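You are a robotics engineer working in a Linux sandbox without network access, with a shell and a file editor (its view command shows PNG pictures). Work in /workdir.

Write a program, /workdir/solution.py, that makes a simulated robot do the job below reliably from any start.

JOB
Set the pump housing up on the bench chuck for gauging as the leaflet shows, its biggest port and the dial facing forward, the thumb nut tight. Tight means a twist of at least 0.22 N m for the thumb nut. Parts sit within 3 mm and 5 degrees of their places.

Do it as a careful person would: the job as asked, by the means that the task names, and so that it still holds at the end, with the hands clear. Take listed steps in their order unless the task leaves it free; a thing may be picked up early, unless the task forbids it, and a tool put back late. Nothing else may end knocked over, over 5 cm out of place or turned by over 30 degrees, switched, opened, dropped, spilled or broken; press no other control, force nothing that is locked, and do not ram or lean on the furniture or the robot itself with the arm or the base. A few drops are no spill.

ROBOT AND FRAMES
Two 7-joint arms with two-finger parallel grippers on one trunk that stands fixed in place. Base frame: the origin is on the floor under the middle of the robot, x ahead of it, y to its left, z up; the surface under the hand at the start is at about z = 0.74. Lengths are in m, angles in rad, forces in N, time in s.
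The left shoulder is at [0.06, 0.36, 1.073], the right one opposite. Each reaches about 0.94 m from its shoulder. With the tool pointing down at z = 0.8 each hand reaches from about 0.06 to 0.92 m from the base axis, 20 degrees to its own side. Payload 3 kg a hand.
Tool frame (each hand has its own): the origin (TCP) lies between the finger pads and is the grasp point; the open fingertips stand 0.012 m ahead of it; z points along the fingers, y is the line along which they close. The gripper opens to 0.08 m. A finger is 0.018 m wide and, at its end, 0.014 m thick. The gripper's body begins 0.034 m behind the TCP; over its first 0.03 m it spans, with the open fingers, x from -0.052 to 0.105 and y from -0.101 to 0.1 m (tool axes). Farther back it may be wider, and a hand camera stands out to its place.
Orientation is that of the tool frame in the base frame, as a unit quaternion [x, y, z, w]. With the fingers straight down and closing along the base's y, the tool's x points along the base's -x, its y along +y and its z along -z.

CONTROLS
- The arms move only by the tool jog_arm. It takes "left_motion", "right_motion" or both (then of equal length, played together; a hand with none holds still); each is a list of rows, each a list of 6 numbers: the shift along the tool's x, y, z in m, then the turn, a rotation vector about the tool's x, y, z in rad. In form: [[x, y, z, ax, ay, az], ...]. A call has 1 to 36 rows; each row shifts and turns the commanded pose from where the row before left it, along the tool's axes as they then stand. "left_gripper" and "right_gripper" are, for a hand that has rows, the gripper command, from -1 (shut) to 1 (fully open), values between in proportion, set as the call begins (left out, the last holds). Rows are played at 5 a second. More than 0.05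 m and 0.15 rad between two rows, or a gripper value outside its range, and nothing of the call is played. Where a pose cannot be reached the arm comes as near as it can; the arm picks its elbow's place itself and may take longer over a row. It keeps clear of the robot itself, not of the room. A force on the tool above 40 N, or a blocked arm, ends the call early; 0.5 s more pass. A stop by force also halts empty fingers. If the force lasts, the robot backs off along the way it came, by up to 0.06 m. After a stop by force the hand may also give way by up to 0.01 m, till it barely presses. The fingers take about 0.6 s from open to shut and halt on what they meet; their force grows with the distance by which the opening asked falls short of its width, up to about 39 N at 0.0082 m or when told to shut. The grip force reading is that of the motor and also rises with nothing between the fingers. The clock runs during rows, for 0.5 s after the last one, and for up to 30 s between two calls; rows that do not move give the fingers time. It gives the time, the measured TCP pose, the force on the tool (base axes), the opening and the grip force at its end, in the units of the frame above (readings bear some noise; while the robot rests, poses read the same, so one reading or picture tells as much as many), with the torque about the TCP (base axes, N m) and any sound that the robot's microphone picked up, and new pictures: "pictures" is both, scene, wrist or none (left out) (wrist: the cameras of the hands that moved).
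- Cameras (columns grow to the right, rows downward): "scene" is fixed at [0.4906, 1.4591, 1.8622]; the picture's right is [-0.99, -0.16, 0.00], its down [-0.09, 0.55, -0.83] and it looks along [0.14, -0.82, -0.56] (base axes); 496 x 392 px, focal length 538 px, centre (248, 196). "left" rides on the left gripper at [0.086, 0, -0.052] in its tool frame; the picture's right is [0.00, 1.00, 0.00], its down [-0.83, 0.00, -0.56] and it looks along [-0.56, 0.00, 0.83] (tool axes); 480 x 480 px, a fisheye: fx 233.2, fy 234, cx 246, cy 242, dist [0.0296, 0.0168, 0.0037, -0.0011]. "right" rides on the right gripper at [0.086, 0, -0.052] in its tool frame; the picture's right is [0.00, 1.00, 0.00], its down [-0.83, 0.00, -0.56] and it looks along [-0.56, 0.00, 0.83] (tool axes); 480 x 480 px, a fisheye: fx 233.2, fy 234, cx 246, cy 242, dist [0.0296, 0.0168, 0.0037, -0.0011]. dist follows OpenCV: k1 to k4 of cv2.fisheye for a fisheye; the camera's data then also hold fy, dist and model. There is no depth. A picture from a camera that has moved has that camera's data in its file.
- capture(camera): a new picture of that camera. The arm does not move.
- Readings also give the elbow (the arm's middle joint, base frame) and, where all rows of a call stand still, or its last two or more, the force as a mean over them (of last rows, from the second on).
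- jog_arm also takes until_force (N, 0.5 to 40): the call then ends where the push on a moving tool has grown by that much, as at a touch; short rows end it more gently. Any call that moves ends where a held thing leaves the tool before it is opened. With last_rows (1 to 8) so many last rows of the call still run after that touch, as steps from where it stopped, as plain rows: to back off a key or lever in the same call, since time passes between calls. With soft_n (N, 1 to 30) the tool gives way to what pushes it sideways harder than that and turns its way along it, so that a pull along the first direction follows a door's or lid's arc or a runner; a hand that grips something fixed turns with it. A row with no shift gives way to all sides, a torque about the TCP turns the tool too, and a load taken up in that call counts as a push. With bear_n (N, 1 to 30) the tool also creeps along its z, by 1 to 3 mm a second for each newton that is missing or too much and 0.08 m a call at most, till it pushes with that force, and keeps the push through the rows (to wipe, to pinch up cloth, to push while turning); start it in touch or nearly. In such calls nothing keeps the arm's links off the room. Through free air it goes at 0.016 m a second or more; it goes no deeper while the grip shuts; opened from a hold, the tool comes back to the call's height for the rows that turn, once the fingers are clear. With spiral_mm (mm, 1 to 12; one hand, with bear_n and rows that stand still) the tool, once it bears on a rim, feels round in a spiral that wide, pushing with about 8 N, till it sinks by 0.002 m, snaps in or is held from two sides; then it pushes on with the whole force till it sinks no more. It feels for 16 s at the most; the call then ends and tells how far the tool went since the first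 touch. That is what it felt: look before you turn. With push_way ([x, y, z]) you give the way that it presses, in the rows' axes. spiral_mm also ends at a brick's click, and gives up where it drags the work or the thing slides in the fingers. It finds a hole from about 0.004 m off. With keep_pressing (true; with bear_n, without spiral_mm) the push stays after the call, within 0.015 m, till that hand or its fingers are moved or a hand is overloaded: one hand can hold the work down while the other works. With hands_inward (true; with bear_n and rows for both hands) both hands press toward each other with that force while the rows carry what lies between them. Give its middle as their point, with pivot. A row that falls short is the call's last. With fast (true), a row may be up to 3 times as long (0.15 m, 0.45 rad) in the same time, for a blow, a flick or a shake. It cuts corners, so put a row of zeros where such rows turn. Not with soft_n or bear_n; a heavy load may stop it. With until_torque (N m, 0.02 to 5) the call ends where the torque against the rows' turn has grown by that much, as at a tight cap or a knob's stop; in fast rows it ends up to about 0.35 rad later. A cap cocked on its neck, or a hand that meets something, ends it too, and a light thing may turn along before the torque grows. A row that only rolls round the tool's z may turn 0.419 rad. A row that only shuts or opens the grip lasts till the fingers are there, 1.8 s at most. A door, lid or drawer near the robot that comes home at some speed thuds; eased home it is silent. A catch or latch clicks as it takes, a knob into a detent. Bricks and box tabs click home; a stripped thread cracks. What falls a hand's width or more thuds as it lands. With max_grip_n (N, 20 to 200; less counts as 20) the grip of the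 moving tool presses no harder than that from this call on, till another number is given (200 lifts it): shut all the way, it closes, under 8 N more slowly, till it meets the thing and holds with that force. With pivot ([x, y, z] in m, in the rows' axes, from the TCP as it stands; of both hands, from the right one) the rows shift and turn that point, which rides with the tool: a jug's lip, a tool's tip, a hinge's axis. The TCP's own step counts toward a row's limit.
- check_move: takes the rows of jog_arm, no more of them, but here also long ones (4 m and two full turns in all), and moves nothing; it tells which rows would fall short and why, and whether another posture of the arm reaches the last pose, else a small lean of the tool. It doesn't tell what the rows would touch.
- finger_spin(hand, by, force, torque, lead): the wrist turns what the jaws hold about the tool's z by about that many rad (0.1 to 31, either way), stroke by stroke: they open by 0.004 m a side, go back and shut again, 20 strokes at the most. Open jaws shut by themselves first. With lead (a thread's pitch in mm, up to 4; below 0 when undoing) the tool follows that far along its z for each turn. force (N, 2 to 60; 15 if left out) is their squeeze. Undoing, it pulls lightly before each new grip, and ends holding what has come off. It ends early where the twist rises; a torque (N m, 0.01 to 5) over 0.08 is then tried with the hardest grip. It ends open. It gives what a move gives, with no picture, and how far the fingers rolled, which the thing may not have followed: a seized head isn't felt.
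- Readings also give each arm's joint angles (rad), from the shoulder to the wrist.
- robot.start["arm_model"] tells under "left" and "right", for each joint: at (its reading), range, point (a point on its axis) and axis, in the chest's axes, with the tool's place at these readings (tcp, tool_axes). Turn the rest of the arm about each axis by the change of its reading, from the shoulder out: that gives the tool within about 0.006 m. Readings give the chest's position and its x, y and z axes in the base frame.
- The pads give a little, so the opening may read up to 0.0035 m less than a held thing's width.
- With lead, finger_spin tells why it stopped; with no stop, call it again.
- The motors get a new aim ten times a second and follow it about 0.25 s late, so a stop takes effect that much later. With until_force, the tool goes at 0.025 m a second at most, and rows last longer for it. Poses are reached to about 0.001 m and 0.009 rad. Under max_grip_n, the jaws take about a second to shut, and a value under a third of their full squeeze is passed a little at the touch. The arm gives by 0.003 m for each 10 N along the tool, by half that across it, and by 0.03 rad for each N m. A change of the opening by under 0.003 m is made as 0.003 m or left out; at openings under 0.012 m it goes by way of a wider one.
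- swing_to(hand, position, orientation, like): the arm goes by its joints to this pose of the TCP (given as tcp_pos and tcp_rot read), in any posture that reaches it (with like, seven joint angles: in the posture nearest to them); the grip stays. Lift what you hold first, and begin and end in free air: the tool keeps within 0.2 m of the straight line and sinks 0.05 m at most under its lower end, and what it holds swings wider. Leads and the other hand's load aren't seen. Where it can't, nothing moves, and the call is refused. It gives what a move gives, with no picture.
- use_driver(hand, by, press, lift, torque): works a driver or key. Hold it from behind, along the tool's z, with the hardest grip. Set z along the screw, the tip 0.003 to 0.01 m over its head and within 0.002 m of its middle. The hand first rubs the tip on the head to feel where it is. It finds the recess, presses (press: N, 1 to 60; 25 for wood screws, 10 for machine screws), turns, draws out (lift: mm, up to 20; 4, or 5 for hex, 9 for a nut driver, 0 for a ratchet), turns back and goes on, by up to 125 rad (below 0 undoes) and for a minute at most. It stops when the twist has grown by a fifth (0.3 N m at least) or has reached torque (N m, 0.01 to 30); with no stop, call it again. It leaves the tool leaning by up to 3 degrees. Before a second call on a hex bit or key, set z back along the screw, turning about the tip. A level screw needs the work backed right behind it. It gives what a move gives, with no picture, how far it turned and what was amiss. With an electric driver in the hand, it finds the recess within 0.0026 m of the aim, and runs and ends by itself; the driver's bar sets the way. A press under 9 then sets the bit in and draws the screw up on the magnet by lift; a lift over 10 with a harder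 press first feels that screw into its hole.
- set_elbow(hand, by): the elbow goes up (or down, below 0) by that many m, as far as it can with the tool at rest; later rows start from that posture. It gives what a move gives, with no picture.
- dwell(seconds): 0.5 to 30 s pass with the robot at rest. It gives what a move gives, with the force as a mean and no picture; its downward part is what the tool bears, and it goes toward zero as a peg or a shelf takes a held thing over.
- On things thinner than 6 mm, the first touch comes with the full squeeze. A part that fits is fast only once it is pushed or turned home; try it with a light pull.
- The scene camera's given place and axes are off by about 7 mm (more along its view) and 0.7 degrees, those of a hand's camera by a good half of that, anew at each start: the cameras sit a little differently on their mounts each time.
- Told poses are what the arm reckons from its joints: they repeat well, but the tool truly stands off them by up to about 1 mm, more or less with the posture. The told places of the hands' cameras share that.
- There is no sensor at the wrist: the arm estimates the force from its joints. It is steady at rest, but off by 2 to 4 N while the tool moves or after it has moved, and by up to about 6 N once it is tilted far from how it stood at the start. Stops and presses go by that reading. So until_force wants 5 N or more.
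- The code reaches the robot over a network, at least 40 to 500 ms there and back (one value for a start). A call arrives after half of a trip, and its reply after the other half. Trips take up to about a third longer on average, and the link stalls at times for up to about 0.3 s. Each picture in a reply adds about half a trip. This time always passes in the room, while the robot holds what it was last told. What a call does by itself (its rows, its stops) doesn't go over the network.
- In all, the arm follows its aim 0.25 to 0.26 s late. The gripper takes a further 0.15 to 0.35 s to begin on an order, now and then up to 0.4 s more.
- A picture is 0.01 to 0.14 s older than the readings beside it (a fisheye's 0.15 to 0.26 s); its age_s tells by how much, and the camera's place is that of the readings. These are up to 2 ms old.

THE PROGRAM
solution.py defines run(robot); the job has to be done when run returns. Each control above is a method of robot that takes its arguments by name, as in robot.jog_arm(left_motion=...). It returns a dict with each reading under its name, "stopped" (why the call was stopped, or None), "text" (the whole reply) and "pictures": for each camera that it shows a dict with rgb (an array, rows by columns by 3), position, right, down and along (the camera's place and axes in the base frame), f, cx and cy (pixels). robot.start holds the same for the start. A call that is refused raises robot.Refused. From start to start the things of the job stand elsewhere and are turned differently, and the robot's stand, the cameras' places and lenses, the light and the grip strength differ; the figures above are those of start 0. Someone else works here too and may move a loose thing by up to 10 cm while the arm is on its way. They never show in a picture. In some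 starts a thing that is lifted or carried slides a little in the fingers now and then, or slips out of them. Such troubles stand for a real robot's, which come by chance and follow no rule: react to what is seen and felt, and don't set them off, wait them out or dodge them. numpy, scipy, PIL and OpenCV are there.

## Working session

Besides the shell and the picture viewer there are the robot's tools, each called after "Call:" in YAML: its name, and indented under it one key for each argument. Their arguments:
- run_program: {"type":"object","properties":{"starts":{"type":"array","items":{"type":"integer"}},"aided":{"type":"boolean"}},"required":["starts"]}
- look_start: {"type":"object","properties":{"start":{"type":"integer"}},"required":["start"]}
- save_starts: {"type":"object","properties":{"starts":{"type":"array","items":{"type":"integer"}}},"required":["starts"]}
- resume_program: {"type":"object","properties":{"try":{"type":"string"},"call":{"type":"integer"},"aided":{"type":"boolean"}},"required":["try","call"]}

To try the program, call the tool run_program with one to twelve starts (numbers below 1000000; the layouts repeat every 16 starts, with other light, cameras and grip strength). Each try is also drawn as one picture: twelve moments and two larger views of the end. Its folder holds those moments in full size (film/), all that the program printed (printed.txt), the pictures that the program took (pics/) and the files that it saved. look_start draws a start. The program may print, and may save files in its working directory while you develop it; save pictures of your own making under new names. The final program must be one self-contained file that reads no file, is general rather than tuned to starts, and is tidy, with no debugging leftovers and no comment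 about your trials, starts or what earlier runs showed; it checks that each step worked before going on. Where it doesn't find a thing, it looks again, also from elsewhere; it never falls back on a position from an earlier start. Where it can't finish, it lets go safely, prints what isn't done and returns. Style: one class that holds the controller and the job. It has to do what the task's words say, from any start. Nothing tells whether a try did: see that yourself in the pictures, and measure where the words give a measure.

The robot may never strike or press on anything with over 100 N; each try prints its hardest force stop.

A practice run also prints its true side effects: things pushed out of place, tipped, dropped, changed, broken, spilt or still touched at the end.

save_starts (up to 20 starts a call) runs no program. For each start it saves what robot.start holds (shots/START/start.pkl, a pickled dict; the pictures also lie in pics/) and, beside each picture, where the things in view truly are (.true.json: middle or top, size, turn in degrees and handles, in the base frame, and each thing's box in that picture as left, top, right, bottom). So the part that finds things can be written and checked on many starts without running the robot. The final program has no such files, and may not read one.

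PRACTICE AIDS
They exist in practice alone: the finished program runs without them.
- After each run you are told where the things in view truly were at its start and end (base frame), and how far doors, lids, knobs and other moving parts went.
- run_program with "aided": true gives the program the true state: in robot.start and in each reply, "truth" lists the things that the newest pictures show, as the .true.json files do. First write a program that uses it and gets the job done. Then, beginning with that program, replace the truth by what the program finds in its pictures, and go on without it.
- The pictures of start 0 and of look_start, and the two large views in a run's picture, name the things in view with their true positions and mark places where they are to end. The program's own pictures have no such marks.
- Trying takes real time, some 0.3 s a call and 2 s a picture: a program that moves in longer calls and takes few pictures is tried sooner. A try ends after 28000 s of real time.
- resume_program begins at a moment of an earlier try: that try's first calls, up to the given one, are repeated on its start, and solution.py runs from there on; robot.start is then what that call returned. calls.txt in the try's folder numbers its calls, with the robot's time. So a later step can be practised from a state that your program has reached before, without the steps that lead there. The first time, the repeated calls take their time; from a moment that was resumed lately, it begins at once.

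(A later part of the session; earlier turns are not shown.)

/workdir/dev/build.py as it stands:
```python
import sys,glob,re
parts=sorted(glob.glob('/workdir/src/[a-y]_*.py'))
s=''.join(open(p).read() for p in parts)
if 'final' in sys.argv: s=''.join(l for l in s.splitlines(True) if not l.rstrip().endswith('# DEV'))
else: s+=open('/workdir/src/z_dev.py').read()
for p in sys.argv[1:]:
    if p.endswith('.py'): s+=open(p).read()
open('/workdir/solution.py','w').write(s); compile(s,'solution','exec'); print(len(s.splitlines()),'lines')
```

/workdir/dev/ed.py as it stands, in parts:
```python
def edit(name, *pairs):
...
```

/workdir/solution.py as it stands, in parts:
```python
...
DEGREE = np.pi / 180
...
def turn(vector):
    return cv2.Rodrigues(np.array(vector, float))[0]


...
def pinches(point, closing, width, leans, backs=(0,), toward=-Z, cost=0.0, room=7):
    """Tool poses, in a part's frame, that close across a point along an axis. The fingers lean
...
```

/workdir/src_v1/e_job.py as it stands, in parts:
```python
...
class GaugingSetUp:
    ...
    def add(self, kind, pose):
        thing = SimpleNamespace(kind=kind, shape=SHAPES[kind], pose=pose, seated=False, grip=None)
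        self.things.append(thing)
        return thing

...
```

```bash
cd /workdir; cat src/c_vision.py src/d_grasps.py src/z_dev.py
```

```text
# ---------------------------------------------------------------- seeing

MOUNT = frame((0.086, 0, -0.052), axes_along(turn(Y * -34.2 * DEGREE) @ Z, -X))
# Log ratios of red and of blue to green, less those of the bench.
HUES = dict(bench=(0, 0), grey=(0.32, 0.19), red=(1.3, -0.05), blue=(-0.4, 0.7), yellow=(0.62, -0.25))
ROUGH = ((9, 3.0), (6, 2.0))
FINE = ((4, 1.5), (3, 0.8), (2.5, 0.5), (2, 0.5))
WINDOW = 10


def project(view, points):
    """The pixels of points that are given in the camera's frame."""
    off_axis = np.hypot(points[..., 0], points[..., 1]) + 1e-12
    angle = np.arctan2(off_axis, points[..., 2])
    scale = angle * np.polyval(view.lens, angle ** 2) / off_axis
    return view.middle + view.focal * points[..., :2] * scale[..., None]


def sight_lines(view, pixels):
    """The directions, in the base frame, in which pixels look."""
    flat = (pixels - view.middle) / view.focal
    bent = np.linalg.norm(flat, axis=-1, keepdims=True) + 1e-12
    angle = bent
    for _ in range(8):
        angle = bent / np.polyval(view.lens, angle ** 2)
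    return np.concatenate([np.sin(angle) * flat / bent, np.cos(angle)], -1) @ view.camera[:3, :3].T


def at_height(view, directions, height):
    eye = view.camera[:3, 3]
    return eye + directions * ((height - eye[2]) / np.minimum(directions[..., 2], -1e-3))[..., None]


def in_picture(view, pixels):
    return ((np.linalg.norm(pixels - view.middle, axis=-1) < 1.1 * view.focal[0])
            & (pixels > 5).all(-1) & (pixels < np.array(view.image.shape[1::-1]) - 6).all(-1))


def sample(image, pixels):
    pixels = pixels.astype(np.float32)
    return cv2.remap(image, pixels[..., 0], pixels[..., 1], cv2.INTER_CUBIC, borderMode=cv2.BORDER_REPLICATE)


def tones(image):
    """Per pixel: the log ratios of red and of blue to green, and the log of green."""
    logs = np.log(cv2.GaussianBlur(image, (0, 0), 0.7) + 4)
    return np.dstack([logs[..., 0] - logs[..., 1], logs[..., 2] - logs[..., 1], logs[..., 1]])


def colour_mask(view, colours):
    if not view.masks:
        relative = tones(view.image) - view.bench_tone
        nearest = np.argmin([((relative[..., :2] - hue) ** 2).sum(-1) for hue in HUES.values()], 0)
        view.masks = {name: nearest == index for index, name in enumerate(HUES)}
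        view.masks['black'] = view.masks['grey'] & (relative[..., 2] < -0.2)
    return np.any([view.masks[colour] for colour in colours], 0)


def bench_outline(views, height):
    """The sides of the bench top, from where the pictures show its colour."""
    points = np.stack(np.meshgrid(np.arange(0.2, 1.2, 0.01), np.arange(-0.9, 0.9, 0.01), height), -1)[:, :, 0]
    votes = np.zeros(points.shape[:2])
    for view in views:
        pixels = project(view, transform(inverse(view.camera), points))
        seen = in_picture(view, pixels)
        columns, rows = pixels[seen].astype(int).T
        votes[seen] += colour_mask(view, ['bench'])[rows, columns]
    plain = cv2.morphologyEx((votes > 1).astype(np.uint8), cv2.MORPH_OPEN, np.ones((5, 5)))
    patches = cv2.connectedComponents(plain)[1]
    return ConvexHull(points[patches == np.bincount(patches[patches > 0]).argmax()][:, :2]).equations


def edge_places(shape, eye):
    """Where the edge points lie for an eye in the shape's frame."""
    places, along, radius = shape.edges[:, :3], shape.edges[:, 3:6], shape.edges[:, 9:]
    toward = eye - places
    toward -= along * (toward * along).sum(-1, keepdims=True)
    share = np.minimum(np.abs(radius) / (np.linalg.norm(toward, axis=-1, keepdims=True) + 1e-9), 0.99)
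    toward = unit(toward)
    return places + np.abs(radius) * share * toward + radius * np.sqrt(1 - share ** 2) * np.cross(along, toward)


def edges_in_sight(shape, eye):
    return ~screened(shape, edge_places(shape, eye), eye, -0.3 * MM)


def edges_roughly_in_sight(shape, eye):
    direction = tuple(np.round(unit(eye - shape.centre) * 8))
    if direction not in shape.sights:
        shape.sights[direction] = edges_in_sight(shape, shape.centre + unit(direction) * (0.2 + shape.radius))
    return shape.sights[direction]


def covered(view, points, covers):
    """Which points are hidden by the hand or by the covers, a list of shapes with their poses."""
    hidden = np.zeros(len(points), bool)
    for shape, pose in view.hand_parts + covers:
        back = inverse(pose)
        hidden |= screened(shape, transform(back, points), transform(back, view.camera[:3, 3]), 0.8 * MM)
    return hidden


def find_edges(view, shape, pose, covers, reach):
    """Looks across each visible edge point, up to reach pixels away, for the picture's edge."""
    relative = inverse(view.camera) @ pose
    eye = inverse(relative)[:3, 3]
    places, seen = edge_places(shape, eye), edges_in_sight(shape, eye)
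    facing = seen.sum()
    pixels = project(view, transform(relative, places))
    seen &= in_picture(view, pixels)
    seen[seen] = ~covered(view, transform(pose, places[seen]), covers)
    if seen.sum() < 8:
        return None
    places, pixels, edges = places[seen], pixels[seen], shape.edges[seen]
    along, dark = (project(view, transform(relative, places + 1e-4 * edges[:, k:k + 3])) - pixels for k in (3, 6))
    along = unit(along)
    across = along[:, ::-1] * (-1, 1)
    sense = np.sign((dark * across).sum(1).round(9))[:, None]
    steps = np.arange(-reach - 1, reach + 1.01, 0.5)
    strips = [sample(view.image, pixels[:, None] + steps[:, None] * across[:, None] + side * along[:, None])
              for side in (-1, 0, 1)]
    profile = sum(strips) / 3
    slope = profile[:, 2:] - profile[:, :-2]
    brightness = profile.mean((1, 2))[:, None] + 15
    strength = np.sqrt((slope ** 2).mean(2)) / brightness * (slope.sum(2) * sense <= 0)
    skew = np.sqrt(((strips[2] - strips[0])[:, 1:-1] ** 2).mean(2)) / 2 / brightness
    steps = steps[1:-1]
    peaks = (strength[:, 1:-1] >= strength[:, :-2]) & (strength[:, 1:-1] > strength[:, 2:])
    merit = peaks * strength[:, 1:-1] * np.exp(-(steps[1:-1] / reach) ** 2)
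    rows, best = np.arange(len(places)), merit.argmax(1) + 1
    before, peak, after = (strength[rows, best + k] for k in (-1, 0, 1))
    found = merit.max(1) > 0
    offset = found * (steps[best] + 0.25 * (before - after) / np.minimum(before - 2 * peak + after, -1e-9))
    weight = found * np.clip((peak - 0.015) / 0.05, 0, 1) * np.clip(2 - 2.5 * skew[rows, best] / (peak + 1e-9), 0, 1)
    return SimpleNamespace(places=places, across=across, goal=(pixels * across).sum(1) + offset,
                           weight=weight, agreement=weight * np.exp(-0.5 * (offset / 0.8) ** 2),
                           share=seen.sum() / facing)


def adjust(views, shape, arrange, spread, covers, rounds):
    """Finds the numbers for which the shape's edges best meet those in the pictures.

    arrange(numbers) gives the cameras' poses and the shape's; spread is how far each number
    is expected to be from zero.
    """
    numbers = np.zeros(len(spread))
    stiffness = np.diag((1.2 / np.asarray(spread)) ** 2)
    for reach, tolerance in rounds:
        cameras, pose = arrange(numbers)
        for view, camera in zip(views, cameras):
            view.camera = camera
        matches = [find_edges(view, shape, pose, covers, reach) for view in views]
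        if not any(matches):
            break

        def misses(trial):
            cameras, pose = arrange(trial)
            return np.concatenate([
                (project(view, transform(inverse(camera) @ pose, match.places)) * match.across).sum(1) - match.goal
                for view, camera, match in zip(views, cameras, matches) if match])

        weight = np.concatenate([match.weight for match in matches if match])
        miss = misses(numbers)
        slopes = np.column_stack([(misses(numbers + 1e-6 * one) - miss) / 1e-6 for one in np.eye(len(numbers))])
        step = np.zeros(len(numbers))
        for _ in range(6):
            trust = weight / (1 + ((miss + slopes @ step) / tolerance) ** 2)
            step = -np.linalg.solve(slopes.T @ (slopes * trust[:, None]) + stiffness,
                                    slopes.T @ (trust * miss) + stiffness @ numbers)
        numbers = numbers + step
    return numbers


def fit(views, shape, pose, spread, covers, rounds=FINE, pivot=None):
    """The pose, near the given one, that suits the pictures; spread is in mm and degrees."""
    if pivot is None:
        pivot = frame(transform(pose, shape.centre))
    local = inverse(pivot) @ pose
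    cameras = [view.camera for view in views]
    numbers = adjust(views, shape, lambda step: (cameras, pivot @ twist(step) @ local),
                     np.multiply(spread, (MM, MM, MM, DEGREE, DEGREE, DEGREE)), covers, rounds)
    return pivot @ twist(numbers) @ local


def bare_pixels(view, shape, pose, covers):
    """The pixels of points spread over the shape that nothing hides, and their share of all."""
    points = transform(pose, shape.skin[::1 + len(shape.skin) // 200])
    pixels = project(view, transform(inverse(view.camera), points))
    bare = in_picture(view, pixels) & ~covered(view, points, covers)
    return pixels[bare].round().astype(int), bare.mean()


def apparent_size(view, shape, pose):
    return shape.radius * view.focal[0] / np.linalg.norm(transform(pose, shape.centre) - view.camera[:3, 3])


def exposure(view, shape, pose, covers):
    """From 0 to 1, how well a picture would show the shape at this pose."""
    return bare_pixels(view, shape, pose, covers)[1] * np.tanh(apparent_size(view, shape, pose) / 16)


def likeness(view, shape, pose, covers):
    """From 0 to 1, how well the picture bears out edges and colour of the shape at this pose."""
    match = find_edges(view, shape, pose, covers, 2)
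    if match is None:
        return 0.0
    edges = match.agreement.mean() * min(1, match.share / 0.5)
    columns, rows = bare_pixels(view, shape, pose, covers)[0].T
    return edges * min(1, colour_mask(view, shape.colours)[rows, columns].sum() / max(len(rows), 1) / 0.38)


def shows_through(view, shape, pose, behind, covers):
    """Whether the picture shows edges of a thing behind that the shape would hide at this pose."""
    match = find_edges(view, behind.shape, behind.pose, covers, 2)
    if match is None:
        return False
    back = inverse(pose)
    hidden = screened(shape, transform(back @ behind.pose, match.places), transform(back, view.camera[:3, 3]), -2 * MM)
    return hidden.sum() > 4 and match.agreement[hidden].mean() > 0.6


def distinct(shape, entries, count):
    """The best of some scored poses, without those that are much like a better one."""
    chosen = []
    for score, pose in sorted(entries, key=lambda entry: -entry[0])[:20 * count]:
        if all(np.max(np.divide(gap(pose, other), (0.3 * shape.radius, 0.3))) > 1 for _, other in chosen):
            chosen.append((score, pose))
    return chosen[:count]


def edge_layers(view, axes, step, half):
    """A small plain picture round a sight line, as 8 layers of edges by their direction and 16
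    more that also tell which side is darker."""
    fine = int(np.ceil(step * view.focal[0] / 1.5))
    size = 2 * half + 1
    ticks = ((np.arange(size * fine) + 0.5) / fine - 0.5 - half) * step
    directions = ticks[None, :, None] * axes[:, 0] + ticks[:, None, None] * axes[:, 1] + axes[:, 2]
    patch = sample(view.image, project(view, directions @ view.camera[:3, :3]))
    patch = cv2.resize(patch, (size, size), interpolation=cv2.INTER_AREA)
    right, down = (cv2.Sobel(patch, cv2.CV_32F, k, 1 - k) / 8 for k in (1, 0))
    whole = np.sqrt((right ** 2 + down ** 2).mean(2)) + 1e-6
    firm = np.clip((whole / (cv2.blur(patch.mean(2), (7, 7)) + 15) - 0.015) / 0.05, 0, 1)
    firm *= whole / cv2.dilate(whole, np.ones((3, 3)))
    layers = np.zeros((25, size, size), np.float32)
    for k in range(8):
        slope = right * np.float32(np.cos(k * np.pi / 8)) + down * np.float32(np.sin(k * np.pi / 8))
        layers[k] = firm * (np.sqrt((slope ** 2).mean(2)) / whole) ** 8
        layers[k + 8] = layers[k] * (slope.sum(2) < 0)
        layers[k + 16] = layers[k] - layers[k + 8]
    return np.array([(layer + cv2.dilate(layer, np.ones((3, 3)))) / 2 for layer in layers])


def scan(view, shape, stances, seed):
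    """Slides each stance, a pose of the shape at its height, over the picture round a point;
    gives the best score of each and where the shape's centre then lies."""
    eye = view.camera[:3, 3]
    axes = axes_along(seed - eye, (0.6, 0.8, 0))
    step = shape.radius / 24 / np.linalg.norm(seed - eye)
    span = 32
    windows = sliding_window_view(edge_layers(view, axes, step, span + WINDOW), (2 * WINDOW + 1,) * 2, (1, 2))
    rotations = stances[:, :3, :3]
    heights = (rotations @ shape.centre + stances[:, :3, 3])[:, 2]
    origins = at_height(view, np.tile(axes[:, 2], (len(stances), 1)), heights) - rotations @ shape.centre
    eyes = (eye - origins)[:, None] @ rotations
    places, seen = edge_places(shape, eyes), np.array([edges_roughly_in_sight(shape, one[0]) for one in eyes])

    def flatten(points):
        local = (points @ rotations.transpose(0, 2, 1) + (origins - eye)[:, None]) @ axes
        return local[..., :2] / np.maximum(local[..., 2:], 1e-3) / step

    pixels = flatten(places)
    along, dark = (flatten(places + 1e-4 * shape.edges[:, k:k + 3]) - pixels for k in (3, 6))
    across = along[..., ::-1] * (-1, 1)
    sense = np.sign((dark * across).sum(-1).round(12))
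    layer = np.round(np.arctan2(across[..., 1], across[..., 0]) * 8 / np.pi).astype(int)
    layer = np.where(sense == 0, layer % 8, 8 + (layer + 8 * (sense < 0)) % 16)
    seen &= (np.abs(pixels) < span).all(-1)
    pixels = np.clip(pixels.round().astype(int) + span, 0, 2 * span)
    scores = np.array([windows[k[ok], at[ok, 1], at[ok, 0]].sum(0).ravel() / (ok.sum() + 10)
                       for k, at, ok in zip(layer, pixels, seen)])
    down, right = (np.array(np.divmod(scores.argmax(1), 2 * WINDOW + 1)) - WINDOW) * step
    return scores.max(1), at_height(view, np.column_stack([right, down, np.ones(len(right))]) @ axes.T, heights)


def search(view, shape, stances, around, within, covers, spread, tries=10):
    """The poses of the shape that the picture suggests near a place, the likeliest first."""
    stances = np.array(stances)
    height = np.median([transform(stance, shape.centre)[2] for stance in stances])
    mask = cv2.erode(colour_mask(view, shape.colours).astype(np.uint8), np.ones((2, 2)))
    pixels = np.argwhere(mask[::2, ::2])[:, ::-1] * 2.0
    points = at_height(view, sight_lines(view, pixels[in_picture(view, pixels)]), height)
    points = points[np.linalg.norm(points[:, :2] - around[:2], axis=1) < within]
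    points = points[::1 + len(points) // 6000]
    points = points[~covered(view, points, covers)]
    cell = shape.radius * WINDOW / 15
    cells, counts = np.unique(np.round(points[:, :2] / cell), axis=0, return_counts=True)
    guesses = []

    def best_guesses(seeds, count):
        for seed in seeds:
            scores, centres = scan(view, shape, stances, seed)
            guesses.extend((scores[k], frame(centres[k] - stances[k, :3, :3] @ shape.centre, stances[k, :3, :3]))
                           for k in np.argsort(-scores)[:12])
        return [pose for _, pose in distinct(shape, guesses, count)]

    leads = best_guesses([np.array([x, y, height]) for x, y in cells[counts > 1] * cell], tries // 2)
    found = []
    for pose in best_guesses([transform(lead, shape.centre) for lead in leads], tries):
        reach = int(np.clip(apparent_size(view, shape, pose) / 8, 4, 16))
        pose = fit([view], shape, pose, spread, covers, ((reach, reach / 3),) * 2 + FINE)
        found.append((likeness(view, shape, pose, covers), pose))
    return distinct(shape, found, tries)


def make_view(picture, tool, opening, mount, bench_tone):
    return SimpleNamespace(
        image=cv2.GaussianBlur(picture['rgb'].astype(np.float32), (0, 0), 0.6), masks={}, tool=tool,
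        camera=tool @ mount, focal=np.array([picture['f'], picture['fy']]), bench_tone=bench_tone,
        middle=np.array([picture['cx'], picture['cy']], float), lens=[*picture['dist'][::-1], 1],
        hand_parts=[(GRIPPER, tool), (finger_shape(round(opening)), tool)])


# ---------------------------------------------------------------- ways to hold and to lay the parts

ALL_ROUND = range(-180, 180, 5)
# For each way that a part can lie, the direction in its own frame that then points up.
UPS = dict(jaw=[Z, X, Y, -Y, (0.3, 0, -0.95)], disc=[Z, X, (0.9, 0, -0.43)], arm=[Z, Y, X], nut=[Z, X, -Z],
           dial=[Z, -X, X, (0, 0.96, 0.29), (0, -0.96, 0.29)], rest=[Z], leaflet=[Z], chuck=[Z],
           housing=[Z, -Z, *(unit(polar(1, angle, rise)) for angle, rise in (
               (-144, 0.13), (-49, 0.06), (130, 0.04), (111, 0.42), (40, -0.04), (9, 0.48), (-95, 0), (-34, 0.39),
               (0, 0), (171, 0), (75, 0.14)))])
ROUND = ('disc', 'nut')


def lying(kind, up, height, turns):
    """The poses, one for each turn, of a part that lies over the origin with this side up."""
    shape = SHAPES[kind]
    rotation = axes_along(up, Y if abs(up[1]) < 0.5 else X).T
    offset = -(rotation @ shape.centre) * (1, 1, 0) - Z * (shape.skin @ rotation[2]).min()
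    if up[2] == 1:
        offset = Z * (REST_TOP + DIAL_OVER_SEAT) * MM * (kind == 'dial')
    return [level(0, 0, height, degrees) @ frame(offset, rotation) for degrees in turns]


def uprightness(pose):
    """1 for a part that stands upright, 0 for one on its side and -1 for one upside down."""
    return round(pose[2, 2])


def tips_home(kind, up):
    """Whether a part that is let go somewhat tilted still comes to lie with this side up."""
    return kind in ROUND or (kind == 'jaw' and up[0] == 0)


def settled(kind, pose, height):
    """The pose into which a part tips when it is let go on the bench."""
    pose, up = max(product(lookalikes(kind, pose), UPS[kind]), key=lambda pair: pair[0][2, :3] @ unit(pair[1]))
    rotation = turn(swing(pose[:3, :3] @ unit(up), Z)) @ pose[:3, :3]
    place = transform(pose, SHAPES[kind].centre) - rotation @ SHAPES[kind].centre
    return frame((*place[:2], lying(kind, up, height, [0])[0][2, 3]), rotation)


def lookalikes(kind, pose):
    """The poses that differ from this one only by the turn of a round part about its axis."""
    return [pose @ level(0, 0, 0, degrees) for degrees in range(0, 360, 15 if kind in ROUND else 360)]


def pinches(point, closing, width, leans, backs=(0,), toward=-Z, cost=0.0, room=7):
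    """Tool poses, in a part's frame, that close across a point along an axis. The fingers lean
    about that axis, stand back from the point and open by room to each side; all in mm."""
    grasps = []
    for lean in leans:
        along = turn(closing * lean * DEGREE) @ toward
        for back in backs:
            for side in (1, -1):
                pose = frame((np.array(point) - back * along) * MM, axes_along(along, side * closing))
                grasps.append(SimpleNamespace(pose=pose, width=width, opening=min(80, round(width + 2 * room)),
                                              cost=cost + 0.03 * (back - backs[0]), hull=transform(pose, HAND_HULL)))
    return grasps


def fitting_grasps():
    """The grasps with which parts are put on their seats."""
    grasps = {kind: [] for kind in ('jaw', 'housing', 'disc', 'arm', 'nut', 'dial')}
    for x, cost in ((5, 0), (-6, 0.4), (15, 0.4)):
        for room, extra in ((7, 0), (3.5, 0.3)):
            grasps['jaw'] += pinches((x, 0, 11), Y, 20.6, range(-60, 61, 10), (3.5, 6.5), cost=cost + extra, room=room)
    for angle, cost in ((45, 0), (55, 0.05), (-35, 0), (-45, 0.05), (-10, 0.1), (125, 0.2)):
        grasps['housing'] += pinches(polar(42, angle, 78), polar(1, angle, 0), 11.5, range(-20, 21, 10),
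                                     cost=cost, room=5.5)
    grasps['disc'] += pinches(Z * 60, Y, 23.1, range(-40, 41, 10))
    grasps['nut'] += pinches(Z * 21, Y, 33, (0,))
    for x, cost in ((35, 0), (50, 0.2), (22, 0.2), (70, 0.5), (90, 0.8)):
        grasps['arm'] += pinches((x, 0, 11), Y, 25.8, range(-30, 31, 10), (3.5, 6.5), cost=cost)
    for tilt in (0, -15, 15, -30, 30):
        roll = turn(X * tilt * DEGREE)
        grasps['dial'] += pinches((0, 0, 0), roll @ Y, 56, range(-80, 81, 10), (0, 4, 8), roll @ -Z, abs(tilt) / 60)
    grasps['dial'] += pinches((0, 0, 0), X, 23, range(-70, 71, 10), (3,), cost=0.8)
    return grasps


def turning_grasps():
    """Further grasps, with which parts are only turned over or moved to a free place."""
    grasps = {kind: [] for kind in GRASPS}
    for x in (-8, 6, 18):
        grasps['jaw'] += pinches((x, 0, 8), Y, 20.6, ALL_ROUND[::2], (6, 10), room=4)
        grasps['jaw'] += pinches((min(x, 8), 0, 8), Z, JAW_TOP, ALL_ROUND[::2], (4, 9), toward=X, room=4)
        for askew in (turn(X * degrees * DEGREE) for degrees in (-10, 10)):
            grasps['jaw'] += pinches((x, 0, 8), askew @ Y, 22, range(-30, 31, 10), (10,), askew @ -Z, 0.5, 4)
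    grasps['jaw'] += pinches((6.9, 0, 8), X, 49.8, ALL_ROUND, (5, 8, 11), cost=0.3, room=5)
    for angle in range(0, 360, 10):
        grasps['housing'] += pinches(polar(42, angle, 80), polar(1, angle, 0), 11.5, range(-50, 51, 10), room=5.5)
    for angle in FEET:
        grasps['housing'] += pinches(polar(50, angle, 10), polar(1, angle + 90, 0), 25.3, range(-70, 71, 10), (0, 3), Z)
    for z in (58, 40):
        grasps['disc'] += pinches(Z * z, Y, 23.1, range(-130, 131, 10), (0, 5))
    for z in (20.5, 15):
        grasps['nut'] += pinches(Z * z, Y, 33, ALL_ROUND, (1, 4, 7), room=5)
    grasps['nut'] += pinches(Z * 14, Z, 28.1, range(-45, 46, 5), (1, 4), -X, 0.3, 5)
    for angle, toward in product(range(0, 180, 15), (X, -X)):
        grasps['dial'] += pinches((0, 0, 0), turn(X * angle * DEGREE) @ Y, 55, range(-45, 46, 15), (5, 10), toward, 0, 5)
    grasps['dial'] += pinches((0, 0, 0), X, 23, ALL_ROUND[::2], (3, 10), cost=0.3)
    for x in (0, 48, 96):
        grasps['arm'] += pinches((x, 0, 7), Y, 25.8, ALL_ROUND[::2], (3, 7.5, 10))
        grasps['arm'] += pinches((x, 0, 7), Z, ARM_TOP, ALL_ROUND[::2], (3, 6), toward=X)
    return grasps


def workable(grasps):
    """Only the grasps in which the open hand comes on without touching the part."""
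    def clear(shape, grasp):
        fingers = transform(grasp.pose, finger_shape(grasp.opening).skin)
        return (distance_to(GRIPPER, transform(inverse(grasp.pose), shape.skin)).min() > 3 * MM
                and all(distance_to(shape, fingers - back * MM * grasp.pose[:3, 2]).min() > MM for back in (0, 12)))

    return {kind: [grasp for grasp in options if clear(SHAPES[kind], grasp)] for kind, options in grasps.items()}


GRASPS = workable(fitting_grasps())
ALL_GRASPS = {kind: GRASPS[kind] + more for kind, more in workable(turning_grasps()).items()}




# ================================================================ development aids
import pickle as _pickle, time as _time, traceback as _tb
np.set_printoptions(suppress=True, precision=2, linewidth=250, legacy='1.25')
_LOG = []; _FITS = []; _TRUTH = {}; _T0 = _time.time(); _OUT = []
def log(*a):
    s = ' '.join(str(round(x, 3) if isinstance(x, float) else x) for x in a); _OUT.append(s)
    with open('log.txt', 'a') as f: f.write(s + '\n')
def _yaw(T): return np.degrees(np.arctan2(T[1, 0], T[0, 0]))
def show(T, tool=False):
    if T is None: return 'None'
    if tool: return '(%.3f %.3f %.3f cam %.0f z[%.2f %.2f])' % (*T[:3, 3], _yaw(T), T[0, 2], T[1, 2])
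    return '(%.1f %.1f %.1f yaw %.1f up[%.1f %.1f %.2f])' % (*T[:3, 3] * 1e3, _yaw(T), *np.degrees(T[:2, 2]), T[2, 2])
def off(A, B):
    return '[%.2f %.2f %.2f | %.1f %.1f %.1f]' % (*(A[:3, 3] - B[:3, 3]) * 1e3, *np.degrees(turn_vector(A[:3, :3] @ B[:3, :3].T)))
def versus(job, kind, T):
    c = transform(T, SHAPES[kind].centre)
    ts = [t for t in _TRUTH.get('t') or [] if t['name'] == NAMES.get(kind, 'gauge rest')]
    if not ts: return ''
    t = min(ts, key=lambda t: np.linalg.norm(t['centre'] - c))
    return 'truth %s yaw %s tilt %s d %s' % (t['centre'], t['yaw'], t['tilt'], ((c - t['centre']) * 1e3).round(1))
def note_view(job, hand, view):
    view.number = len(_LOG)
    _LOG.append(dict(hand=hand, tool=view.tool, mount=job.mount[hand], opening=job.opening(), tone=job.bench_tone[hand], t=job.state['t'],
        pic=_TRUTH['pic'], truth=_TRUTH.get('t'), things=[(t.kind, t.pose.copy()) for t in job.things if t.found], call=_TRUTH.get('n', 0)))
    log('      view', view.number, 'call', _TRUTH.get('n', 0))
def note_fit(view, thing, score):
    _FITS.append((getattr(view, 'number', -1), thing.kind, thing.pose.copy(), score))
class _Spy:
    def __init__(s, r): s._r = r; s.start = r.start; s.Refused = r.Refused
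    def __getattr__(s, name):
        f = getattr(s._r, name)
        def g(**k):
            r = f(**k); _TRUTH['n'] = _TRUTH.get('n', 0) + 1
            if r.get('truth'): _TRUTH['t'] = r['truth']
            if name == 'capture': _TRUTH['pic'] = r['pictures'][k['camera']]
            for key in r:
                if 'sound' in key or 'hear' in key: log('   SOUND', key, r[key])
            with open('replies.txt', 'a') as o: o.write('%d %s %s\n%s\n\n' % (_TRUTH['n'], name, {a: (len(b) if 'motion' in a else b) for a, b in k.items()}, r['text']))
            return r
        return g
_run = run
def run(robot):
    try:
        _run(_Spy(robot))
    except Exception:
        log(_tb.format_exc()); print('CRASH', _tb.format_exc()[-300:])
    finally:
        _pickle.dump((_LOG, _FITS), open('log.pkl', 'wb'))
        print('real s', round(_time.time() - _T0), 'cpu', round(_time.process_time()), 'views', len(_LOG))
```

```bash
cd /workdir; python3 dev/build.py final; awk 'length>120 {print FILENAME": "FNR": "length}' solution.py; python3 -m pyflakes solution.py 2>&1 | head; python3 - <<'P'
import ast,re
s=open('/workdir/solution.py').read()
t=ast.parse(s)
names=set()
for n in ast.walk(t):
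    if isinstance(n,(ast.FunctionDef,ast.ClassDef)): names.add(n.name)
for n in t.body:
    if isinstance(n,ast.Assign):
        for x in ast.walk(n.targets[0]):
            if isinstance(x,ast.Name): names.add(x.id)
    if isinstance(n,(ast.Import,ast.ImportFrom)):
        for a in n.names: names.add(a.asname or a.name)
for k in sorted(names):
    if len(re.findall(r'\b'+k+r'\b',s))<2: print('unused',k)
# unused locals
for f in ast.walk(t):
    if isinstance(f,ast.FunctionDef):
        st=[x.id for x in ast.walk(f) if isinstance(x,ast.Name) and isinstance(x.ctx,ast.Store)]
        ld=[x.id for x in ast.walk(f) if isinstance(x,ast.Name) and isinstance(x.ctx,ast.Load)]
        for v in set(st)|{a.arg for a in f.args.args}:
            if v not in ld and v not in('_','self'): print('unused local',f.name,v)
P
grep -n "DEV\|log(" solution.py | head; sed -n 172,184p solution.py; cat dev/ed.py
```

```text
1687 lines
solution.py: 745: 121
python3.13: No module named pyflakes
unused __init__
370:    logs = np.log(cv2.GaussianBlur(image, (0, 0), 0.7) + 4)
    height = points @ normals + (shape.planes[:, 3] - grow)
    slope = (eye - points) @ normals
    crossing = -height / np.where(np.abs(slope) < 1e-12, 1e-12, slope)
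    enters = np.maximum.reduceat(np.where(slope < 0, crossing, 0), shape.starts, axis=-1)
    leaves = np.minimum.reduceat(np.where(slope < 0, 1, crossing), shape.starts, axis=-1)
    return (np.maximum(enters, 0) < np.minimum(leaves, 1)).any(-1)


PLATE_TOP, CHUCK_TOP, JAW_SEAT, JAW_TOP = 15.3, 73.5, 37.0, 16.3
POST_Y, POST_SHOULDER = -97.0, 225.5
HOUSING_FLOOR, HOUSING_TOP = 34.0, 88.0
ARM_TOP, ARM_REACH = 14.1, 97.0
REST_TOP, DIAL_OVER_SEAT, NUT_THREAD = 50.0, 34.3, 7.5
def edit(name, *pairs):
    p=f'/workdir/src/{name}.py'; s=open(p).read()
    for old,new in zip(pairs[::2],pairs[1::2]):
        if isinstance(old,tuple):
            assert s.count(old[0])==1,(old[0],s.count(old[0])); i=s.index(old[0]); j=s.index(old[1],i); s=s[:i]+new+s[j:]
        else:
            assert s.count(old)==1,(old,s.count(old)); s=s.replace(old,new)
    open(p,'w').write(s)
```

```bash
cd /workdir/dev; python3 - <<'P'
from ed import edit
edit('d_grasps',"""        grasps['dial'] += pinches((0, 0, 0), turn(X * angle * DEGREE) @ Y, 55, range(-45, 46, 15), (5, 10), toward, 0, 5)
""","""        across = turn(X * angle * DEGREE) @ Y
        grasps['dial'] += pinches((0, 0, 0), across, 55, range(-45, 46, 15), (5, 10), toward, room=5)
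""")
edit('b_models',"PLATE_TOP, CHUCK_TOP, JAW_SEAT, JAW_TOP = 15.3","""# ---------------------------------------------------------------- the things of the job and the hand (mm, degrees)

PLATE_TOP, CHUCK_TOP, JAW_SEAT, JAW_TOP = 15.3""")
P
cd /workdir; python3 dev/build.py final; awk 'length>120 {print FILENAME": "FNR": "length}' solution.py; grep -n -B3 -A2 "^# -----" solution.py | head -60; python3 dev/build.py
```

```text
1690 lines
19-X, Y, Z = np.eye(3)
20-
21-
22:# ---------------------------------------------------------------- frames
23-
24-def unit(vector):
--
81-            np.linalg.norm(turn_vector(first[:3, :3].T @ second[:3, :3])))
82-
83-
84:# ---------------------------------------------------------------- shapes (drawn in mm)
85-# An edge point is a row: place, direction, the way to its darker side (or zeros), and the
86-# signed radius of the rod whose outline it stands for (or zero).
--
177-    return (np.maximum(enters, 0) < np.minimum(leaves, 1)).any(-1)
178-
179-
180:# ---------------------------------------------------------------- the things of the job and the hand (mm, degrees)
181-
182-PLATE_TOP, CHUCK_TOP, JAW_SEAT, JAW_TOP = 15.3, 73.5, 37.0, 16.3
--
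324-HAND_HULL = np.vstack([HAND_POINTS[ConvexHull(HAND_POINTS).vertices], box(-9.5, 9.5, -14, 14, -8, 12) * MM])
325-
326-
327:# ---------------------------------------------------------------- seeing
328-
329-MOUNT = frame((0.086, 0, -0.052), axes_along(turn(Y * -34.2 * DEGREE) @ Z, -X))
--
646-        hand_parts=[(GRIPPER, tool), (finger_shape(round(opening)), tool)])
647-
648-
649:# ---------------------------------------------------------------- ways to hold and to lay the parts
650-
651-ALL_ROUND = range(-180, 180, 5)
--
767-ALL_GRASPS = {kind: GRASPS[kind] + more for kind, more in workable(turning_grasps()).items()}
768-
769-
770:# ---------------------------------------------------------------- the robot and its job
771-
772-HANDS = ('left', 'right')
1767 lines
```

Call:
run_program:
  starts: [58,59,60,61,62,63,64,65,66,67,68,69]
  aided: true

```text
start 58: the program ran to its end; ended at 782 s after 309 calls; force stops 0; side effects: none; picture: runs/025_start58/film.png
truly, at the start (base frame, m): top jaw middle [0.574, 0.099, 0.754], turned -63.0 degrees; top jaw middle [0.663, 0.255, 0.754], turned -99.0 degrees; top jaw middle [0.695, 0.183, 0.754], turned -65.0 degrees; pump housing middle [0.841, 0.376, 0.784], turned -70.0 degrees; setting disc middle [0.623, -0.096, 0.775], turned -76.0 degrees; gauge arm middle [0.725, -0.266, 0.747], turned -88.0 degrees; dial gauge middle [0.823, -0.165, 0.802], turned -76.0 degrees; thumb nut middle [0.651, -0.252, 0.754], turned -98.0 degrees
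truly, at the end (base frame, m): top jaw middle [0.73, 0.02, 0.827], turned -180.0 degrees; top jaw middle [0.775, 0.046, 0.827], turned 60.0 degrees; top jaw middle [0.775, -0.006, 0.827], turned -59.0 degrees; pump housing middle [0.757, 0.02, 0.874], turned -103.0 degrees; setting disc middle [0.76, 0.021, 0.899], turned 152.0 degrees; gauge arm middle [0.76, -0.029, 0.972], turned -90.0 degrees; dial gauge middle [0.76, 0.02, 0.991], turned -90.0 degrees; thumb nut middle [0.76, -0.077, 0.993], turned 171.0 degrees
Setback: something has been moved.
Setback: the setting disc slipped out of the fingers.
Setback: the thumb nut slipped out of the fingers.
Setback: the hand did not get to the dial gauge.
Setback: the hand did not get to the dial gauge.
The set-up is complete.
real s 1093 cpu 109 views 102

start 59: the program ran to its end; ended at 612 s after 228 calls; force stops 0; side effects: none; picture: runs/025_start59/film.png
truly, at the start (base frame, m): top jaw middle [0.601, 0.202, 0.754], turned -111.0 degrees; top jaw middle [0.695, 0.138, 0.754], turned -115.0 degrees; top jaw middle [0.766, 0.19, 0.754], turned -100.0 degrees; pump housing middle [0.765, 0.403, 0.784], turned -101.0 degrees; setting disc middle [0.634, -0.117, 0.775], turned -68.0 degrees; gauge arm middle [0.743, -0.25, 0.747], turned -59.0 degrees; dial gauge middle [0.838, -0.167, 0.802], turned -82.0 degrees; thumb nut middle [0.623, -0.224, 0.754], turned -93.0 degrees
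truly, at the end (base frame, m): top jaw middle [0.775, -0.006, 0.827], turned -60.0 degrees; top jaw middle [0.73, 0.02, 0.827], turned -179.0 degrees; top jaw middle [0.775, 0.046, 0.827], turned 60.0 degrees; pump housing middle [0.758, 0.02, 0.874], turned -102.0 degrees; setting disc middle [0.761, 0.02, 0.899], turned 37.0 degrees; gauge arm middle [0.76, -0.029, 0.972], turned -90.0 degrees; dial gauge middle [0.76, 0.02, 0.991], turned -90.0 degrees; thumb nut middle [0.76, -0.077, 0.993], turned -118.0 degrees
The set-up is complete.
real s 873 cpu 60 views 73

start 60: the program ran to its end; ended at 590 s after 220 calls; force stops 0; side effects: none; picture: runs/025_start60/film.png
truly, at the start (base frame, m): top jaw middle [0.58, 0.199, 0.754], turned -76.0 degrees; top jaw middle [0.554, 0.102, 0.754], turned -107.0 degrees; top jaw middle [0.855, 0.225, 0.754], turned -101.0 degrees; pump housing middle [0.748, 0.391, 0.784], turned -43.0 degrees; setting disc middle [0.591, -0.087, 0.775], turned -71.0 degrees; gauge arm middle [0.712, -0.215, 0.747], turned -56.0 degrees; dial gauge middle [0.845, -0.292, 0.802], turned -73.0 degrees; thumb nut middle [0.6, -0.211, 0.754], turned -76.0 degrees
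truly, at the end (base frame, m): top jaw middle [0.73, 0.02, 0.827], turned -180.0 degrees; top jaw middle [0.775, 0.046, 0.827], turned 60.0 degrees; top jaw middle [0.775, -0.006, 0.827], turned -60.0 degrees; pump housing middle [0.758, 0.02, 0.874], turned -103.0 degrees; setting disc middle [0.761, 0.021, 0.899], turned 79.0 degrees; gauge arm middle [0.76, -0.029, 0.972], turned -90.0 degrees; dial gauge middle [0.76, 0.02, 0.991], turned -90.0 degrees; thumb nut middle [0.76, -0.077, 0.993], turned -101.0 degrees
The set-up is complete.
real s 809 cpu 56 views 71

start 61: the program ran to its end; ended at 542 s after 198 calls; force stops 0; side effects: none; picture: runs/025_start61/film.png
truly, at the start (base frame, m): top jaw middle [0.601, 0.142, 0.754], turned -105.0 degrees; top jaw middle [0.662, 0.134, 0.754], turned -79.0 degrees; top jaw middle [0.744, 0.14, 0.754], turned -95.0 degrees; pump housing middle [0.747, 0.359, 0.784], turned -69.0 degrees; setting disc middle [0.612, -0.055, 0.775], turned -92.0 degrees; gauge arm middle [0.746, -0.19, 0.747], turned -85.0 degrees; dial gauge middle [0.826, -0.243, 0.802], turned -94.0 degrees; thumb nut middle [0.665, -0.198, 0.754], turned -80.0 degrees
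truly, at the end (base frame, m): top jaw middle [0.775, 0.046, 0.827], turned 60.0 degrees; top jaw middle [0.73, 0.02, 0.827], turned -180.0 degrees; top jaw middle [0.775, -0.006, 0.827], turned -60.0 degrees; pump housing middle [0.758, 0.019, 0.874], turned -102.0 degrees; setting disc middle [0.761, 0.019, 0.899], turned -92.0 degrees; gauge arm middle [0.76, -0.029, 0.972], turned -90.0 degrees; dial gauge middle [0.76, 0.02, 0.991], turned -90.0 degrees; thumb nut middle [0.76, -0.077, 0.993], turned -105.0 degrees
The set-up is complete.
real s 808 cpu 58 views 64

start 62: the program ran to its end; ended at 626 s after 227 calls; force stops 0; side effects: none; picture: runs/025_start62/film.png
truly, at the start (base frame, m): top jaw middle [0.699, 0.14, 0.754], turned -86.0 degrees; top jaw middle [0.809, 0.244, 0.754], turned -68.0 degrees; top jaw middle [0.815, 0.145, 0.754], turned -83.0 degrees; pump housing middle [0.719, 0.388, 0.784], turned -109.0 degrees; setting disc middle [0.605, -0.097, 0.775], turned -91.0 degrees; gauge arm middle [0.634, -0.208, 0.747], turned -52.0 degrees; dial gauge middle [0.83, -0.306, 0.802], turned -68.0 degrees; thumb nut middle [0.721, -0.242, 0.754], turned -62.0 degrees
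truly, at the end (base frame, m): top jaw middle [0.775, -0.006, 0.827], turned -60.0 degrees; top jaw middle [0.775, 0.046, 0.827], turned 60.0 degrees; top jaw middle [0.73, 0.02, 0.827], turned -180.0 degrees; pump housing middle [0.758, 0.019, 0.874], turned -102.0 degrees; setting disc middle [0.761, 0.02, 0.899], turned -87.0 degrees; gauge arm middle [0.76, -0.029, 0.972], turned -90.0 degrees; dial gauge middle [0.76, 0.02, 0.991], turned -90.0 degrees; thumb nut middle [0.76, -0.077, 0.993], turned -86.0 degrees
Setback: something has been moved.
The set-up is complete.
real s 875 cpu 59 views 74

start 63: the program ran to its end; ended at 602 s after 227 calls; force stops 0; side effects: none; picture: runs/025_start63/film.png
truly, at the start (base frame, m): top jaw middle [0.614, 0.252, 0.754], turned -53.0 degrees; top jaw middle [0.637, 0.103, 0.754], turned -114.0 degrees; top jaw middle [0.702, 0.277, 0.754], turned -94.0 degrees; pump housing middle [0.681, 0.389, 0.784], turned -84.0 degrees; setting disc middle [0.596, -0.136, 0.775], turned -121.0 degrees; gauge arm middle [0.755, -0.189, 0.747], turned -100.0 degrees; dial gauge middle [0.843, -0.262, 0.802], turned -104.0 degrees; thumb nut middle [0.628, -0.282, 0.754], turned -87.0 degrees
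truly, at the end (base frame, m): top jaw middle [0.73, 0.02, 0.827], turned 180.0 degrees; top jaw middle [0.775, -0.006, 0.827], turned -60.0 degrees; top jaw middle [0.775, 0.046, 0.827], turned 60.0 degrees; pump housing middle [0.758, 0.019, 0.874], turned -102.0 degrees; setting disc middle [0.76, 0.02, 0.899], turned 59.0 degrees; gauge arm middle [0.76, -0.029, 0.972], turned -90.0 degrees; dial gauge middle [0.76, 0.02, 0.991], turned -90.0 degrees; thumb nut middle [0.76, -0.077, 0.993], turned -109.0 degrees
Setback: something has been moved.
The set-up is complete.
real s 847 cpu 64 views 74

start 64: the program ran to its end; ended at 531 s after 202 calls; force stops 0; side effects: none; picture: runs/025_start64/film.png
truly, at the start (base frame, m): top jaw middle [0.648, 0.136, 0.754], turned -103.0 degrees; top jaw middle [0.645, 0.24, 0.754], turned -100.0 degrees; top jaw middle [0.829, 0.204, 0.754], turned -87.0 degrees; pump housing middle [0.637, 0.36, 0.784], turned -83.0 degrees; setting disc middle [0.607, -0.072, 0.775], turned -71.0 degrees; gauge arm middle [0.696, -0.225, 0.747], turned -65.0 degrees; dial gauge middle [0.802, -0.271, 0.802], turned -81.0 degrees; thumb nut middle [0.665, -0.365, 0.754], turned -125.0 degrees; gauge rest middle [0.802, -0.271, 0.765], turned -81.0 degrees
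truly, at the end (base frame, m): top jaw middle [0.775, 0.046, 0.827], turned 60.0 degrees; top jaw middle [0.73, 0.02, 0.827], turned -179.0 degrees; top jaw middle [0.775, -0.006, 0.827], turned -59.0 degrees; pump housing middle [0.756, 0.02, 0.874], turned -102.0 degrees; setting disc middle [0.759, 0.02, 0.899], turned 65.0 degrees; gauge arm middle [0.76, -0.029, 0.972], turned -90.0 degrees; dial gauge middle [0.76, 0.02, 0.991], turned -90.0 degrees; thumb nut middle [0.76, -0.077, 0.993], turned -147.0 degrees
The set-up is complete.
real s 777 cpu 54 views 64

start 65: the program ran to its end; ended at 753 s after 277 calls; force stops 0; side effects: none; picture: runs/025_start65/film.png
truly, at the start (base frame, m): top jaw middle [0.629, 0.095, 0.754], turned -120.0 degrees; top jaw middle [0.795, 0.229, 0.754], turned -95.0 degrees; top jaw middle [0.69, 0.173, 0.754], turned -51.0 degrees; pump housing middle [0.632, 0.364, 0.784], turned -64.0 degrees; setting disc middle [0.574, -0.127, 0.775], turned -91.0 degrees; gauge arm middle [0.793, -0.205, 0.747], turned -121.0 degrees; dial gauge middle [0.816, -0.323, 0.802], turned -85.0 degrees; thumb nut middle [0.583, -0.324, 0.754], turned -91.0 degrees
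truly, at the end (base frame, m): top jaw middle [0.73, 0.02, 0.827], turned 180.0 degrees; top jaw middle [0.775, 0.046, 0.827], turned 60.0 degrees; top jaw middle [0.775, -0.006, 0.827], turned -60.0 degrees; pump housing middle [0.757, 0.019, 0.874], turned -103.0 degrees; setting disc middle [0.76, 0.02, 0.899], turned 94.0 degrees; gauge arm middle [0.76, -0.029, 0.972], turned -90.0 degrees; dial gauge middle [0.76, 0.02, 0.991], turned -90.0 degrees; thumb nut middle [0.76, -0.077, 0.993], turned -116.0 degrees
Setback: the top jaw slipped out of the fingers.
Setback: the setting disc slipped out of the fingers.
The set-up is complete.
real s 985 cpu 73 views 88

start 66: the program ran to its end; ended at 667 s after 218 calls; force stops 0; side effects: none; picture: runs/025_start66/film.png
truly, at the start (base frame, m): top jaw middle [0.595, 0.218, 0.754], turned -66.0 degrees; top jaw middle [0.58, 0.139, 0.754], turned -83.0 degrees; top jaw middle [0.666, 0.196, 0.754], turned -86.0 degrees; pump housing middle [0.651, 0.384, 0.784], turned -69.0 degrees; setting disc middle [0.579, -0.062, 0.775], turned -96.0 degrees; gauge arm middle [0.671, -0.177, 0.747], turned -98.0 degrees; dial gauge middle [0.801, -0.303, 0.802], turned -109.0 degrees; thumb nut middle [0.703, -0.356, 0.754], turned -103.0 degrees
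truly, at the end (base frame, m): top jaw middle [0.775, -0.006, 0.827], turned -60.0 degrees; top jaw middle [0.73, 0.02, 0.827], turned -179.0 degrees; top jaw middle [0.775, 0.046, 0.827], turned 61.0 degrees; pump housing middle [0.758, 0.019, 0.874], turned -102.0 degrees; setting disc middle [0.761, 0.019, 0.899], turned 130.0 degrees; gauge arm middle [0.76, -0.029, 0.972], turned -91.0 degrees; dial gauge middle [0.76, 0.02, 0.991], turned -90.0 degrees; thumb nut middle [0.76, -0.077, 0.993], turned -130.0 degrees
Setback: something has been moved.
Setback: the dial gauge slipped out of the fingers.
The set-up is complete.
real s 877 cpu 58 views 70

start 67: the program ran to its end; ended at 556 s after 202 calls; force stops 0; side effects: none; picture: runs/025_start67/film.png
truly, at the start (base frame, m): top jaw middle [0.575, 0.189, 0.754], turned -90.0 degrees; top jaw middle [0.639, 0.195, 0.754], turned -104.0 degrees; top jaw middle [0.714, 0.186, 0.754], turned -88.0 degrees; pump housing middle [0.79, 0.371, 0.784], turned -54.0 degrees; setting disc middle [0.602, -0.121, 0.775], turned -104.0 degrees; gauge arm middle [0.681, -0.259, 0.747], turned -89.0 degrees; dial gauge middle [0.813, -0.297, 0.802], turned -64.0 degrees; thumb nut middle [0.572, -0.248, 0.754], turned -68.0 degrees
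truly, at the end (base frame, m): top jaw middle [0.73, 0.02, 0.827], turned -179.0 degrees; top jaw middle [0.775, 0.046, 0.827], turned 60.0 degrees; top jaw middle [0.775, -0.006, 0.827], turned -60.0 degrees; pump housing middle [0.757, 0.02, 0.874], turned -102.0 degrees; setting disc middle [0.76, 0.021, 0.899], turned 92.0 degrees; gauge arm middle [0.76, -0.029, 0.972], turned -90.0 degrees; dial gauge middle [0.76, 0.02, 0.991], turned -90.0 degrees; thumb nut middle [0.76, -0.077, 0.993], turned -93.0 degrees
The set-up is complete.
real s 812 cpu 57 views 65

start 68: the program ran to its end; ended at 622 s after 236 calls; force stops 0; side effects: none; picture: runs/025_start68/film.png
truly, at the start (base frame, m): top jaw middle [0.583, 0.169, 0.754], turned -114.0 degrees; top jaw middle [0.684, 0.181, 0.754], turned -81.0 degrees; top jaw middle [0.761, 0.201, 0.754], turned -49.0 degrees; pump housing middle [0.707, 0.355, 0.784], turned -99.0 degrees; setting disc middle [0.611, -0.107, 0.775], turned -126.0 degrees; gauge arm middle [0.702, -0.245, 0.747], turned -109.0 degrees; dial gauge middle [0.828, -0.217, 0.802], turned -83.0 degrees; thumb nut middle [0.681, -0.358, 0.754], turned -123.0 degrees
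truly, at the end (base frame, m): top jaw middle [0.775, -0.006, 0.827], turned -59.0 degrees; top jaw middle [0.775, 0.046, 0.827], turned 60.0 degrees; top jaw middle [0.73, 0.02, 0.827], turned 180.0 degrees; pump housing middle [0.758, 0.02, 0.874], turned -103.0 degrees; setting disc middle [0.761, 0.02, 0.899], turned 84.0 degrees; gauge arm middle [0.76, -0.029, 0.972], turned -91.0 degrees; dial gauge middle [0.76, 0.02, 0.991], turned -90.0 degrees; thumb nut middle [0.76, -0.077, 0.993], turned -145.0 degrees
Setback: the top jaw slipped out of the fingers.
Setback: the top jaw slipped out of the fingers.
The set-up is complete.
real s 871 cpu 80 views 74

start 69: the program ran to its end; ended at 547 s after 204 calls; force stops 0; side effects: none; picture: runs/025_start69/film.png
truly, at the start (base frame, m): top jaw middle [0.624, 0.223, 0.754], turned -98.0 degrees; top jaw middle [0.694, 0.147, 0.754], turned -87.0 degrees; top jaw middle [0.71, 0.222, 0.754], turned -51.0 degrees; pump housing middle [0.832, 0.374, 0.784], turned -55.0 degrees; setting disc middle [0.597, -0.113, 0.775], turned -72.0 degrees; gauge arm middle [0.779, -0.231, 0.747], turned -101.0 degrees; dial gauge middle [0.856, -0.3, 0.802], turned -83.0 degrees; thumb nut middle [0.618, -0.196, 0.754], turned -89.0 degrees
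truly, at the end (base frame, m): top jaw middle [0.775, 0.046, 0.827], turned 60.0 degrees; top jaw middle [0.775, -0.006, 0.827], turned -60.0 degrees; top jaw middle [0.73, 0.02, 0.827], turned 180.0 degrees; pump housing middle [0.758, 0.02, 0.874], turned -102.0 degrees; setting disc middle [0.761, 0.021, 0.899], turned 124.0 degrees; gauge arm middle [0.76, -0.029, 0.972], turned -90.0 degrees; dial gauge middle [0.759, 0.02, 0.991], turned -90.0 degrees; thumb nut middle [0.76, -0.077, 0.993], turned -115.0 degrees
The set-up is complete.
real s 800 cpu 58 views 66
```

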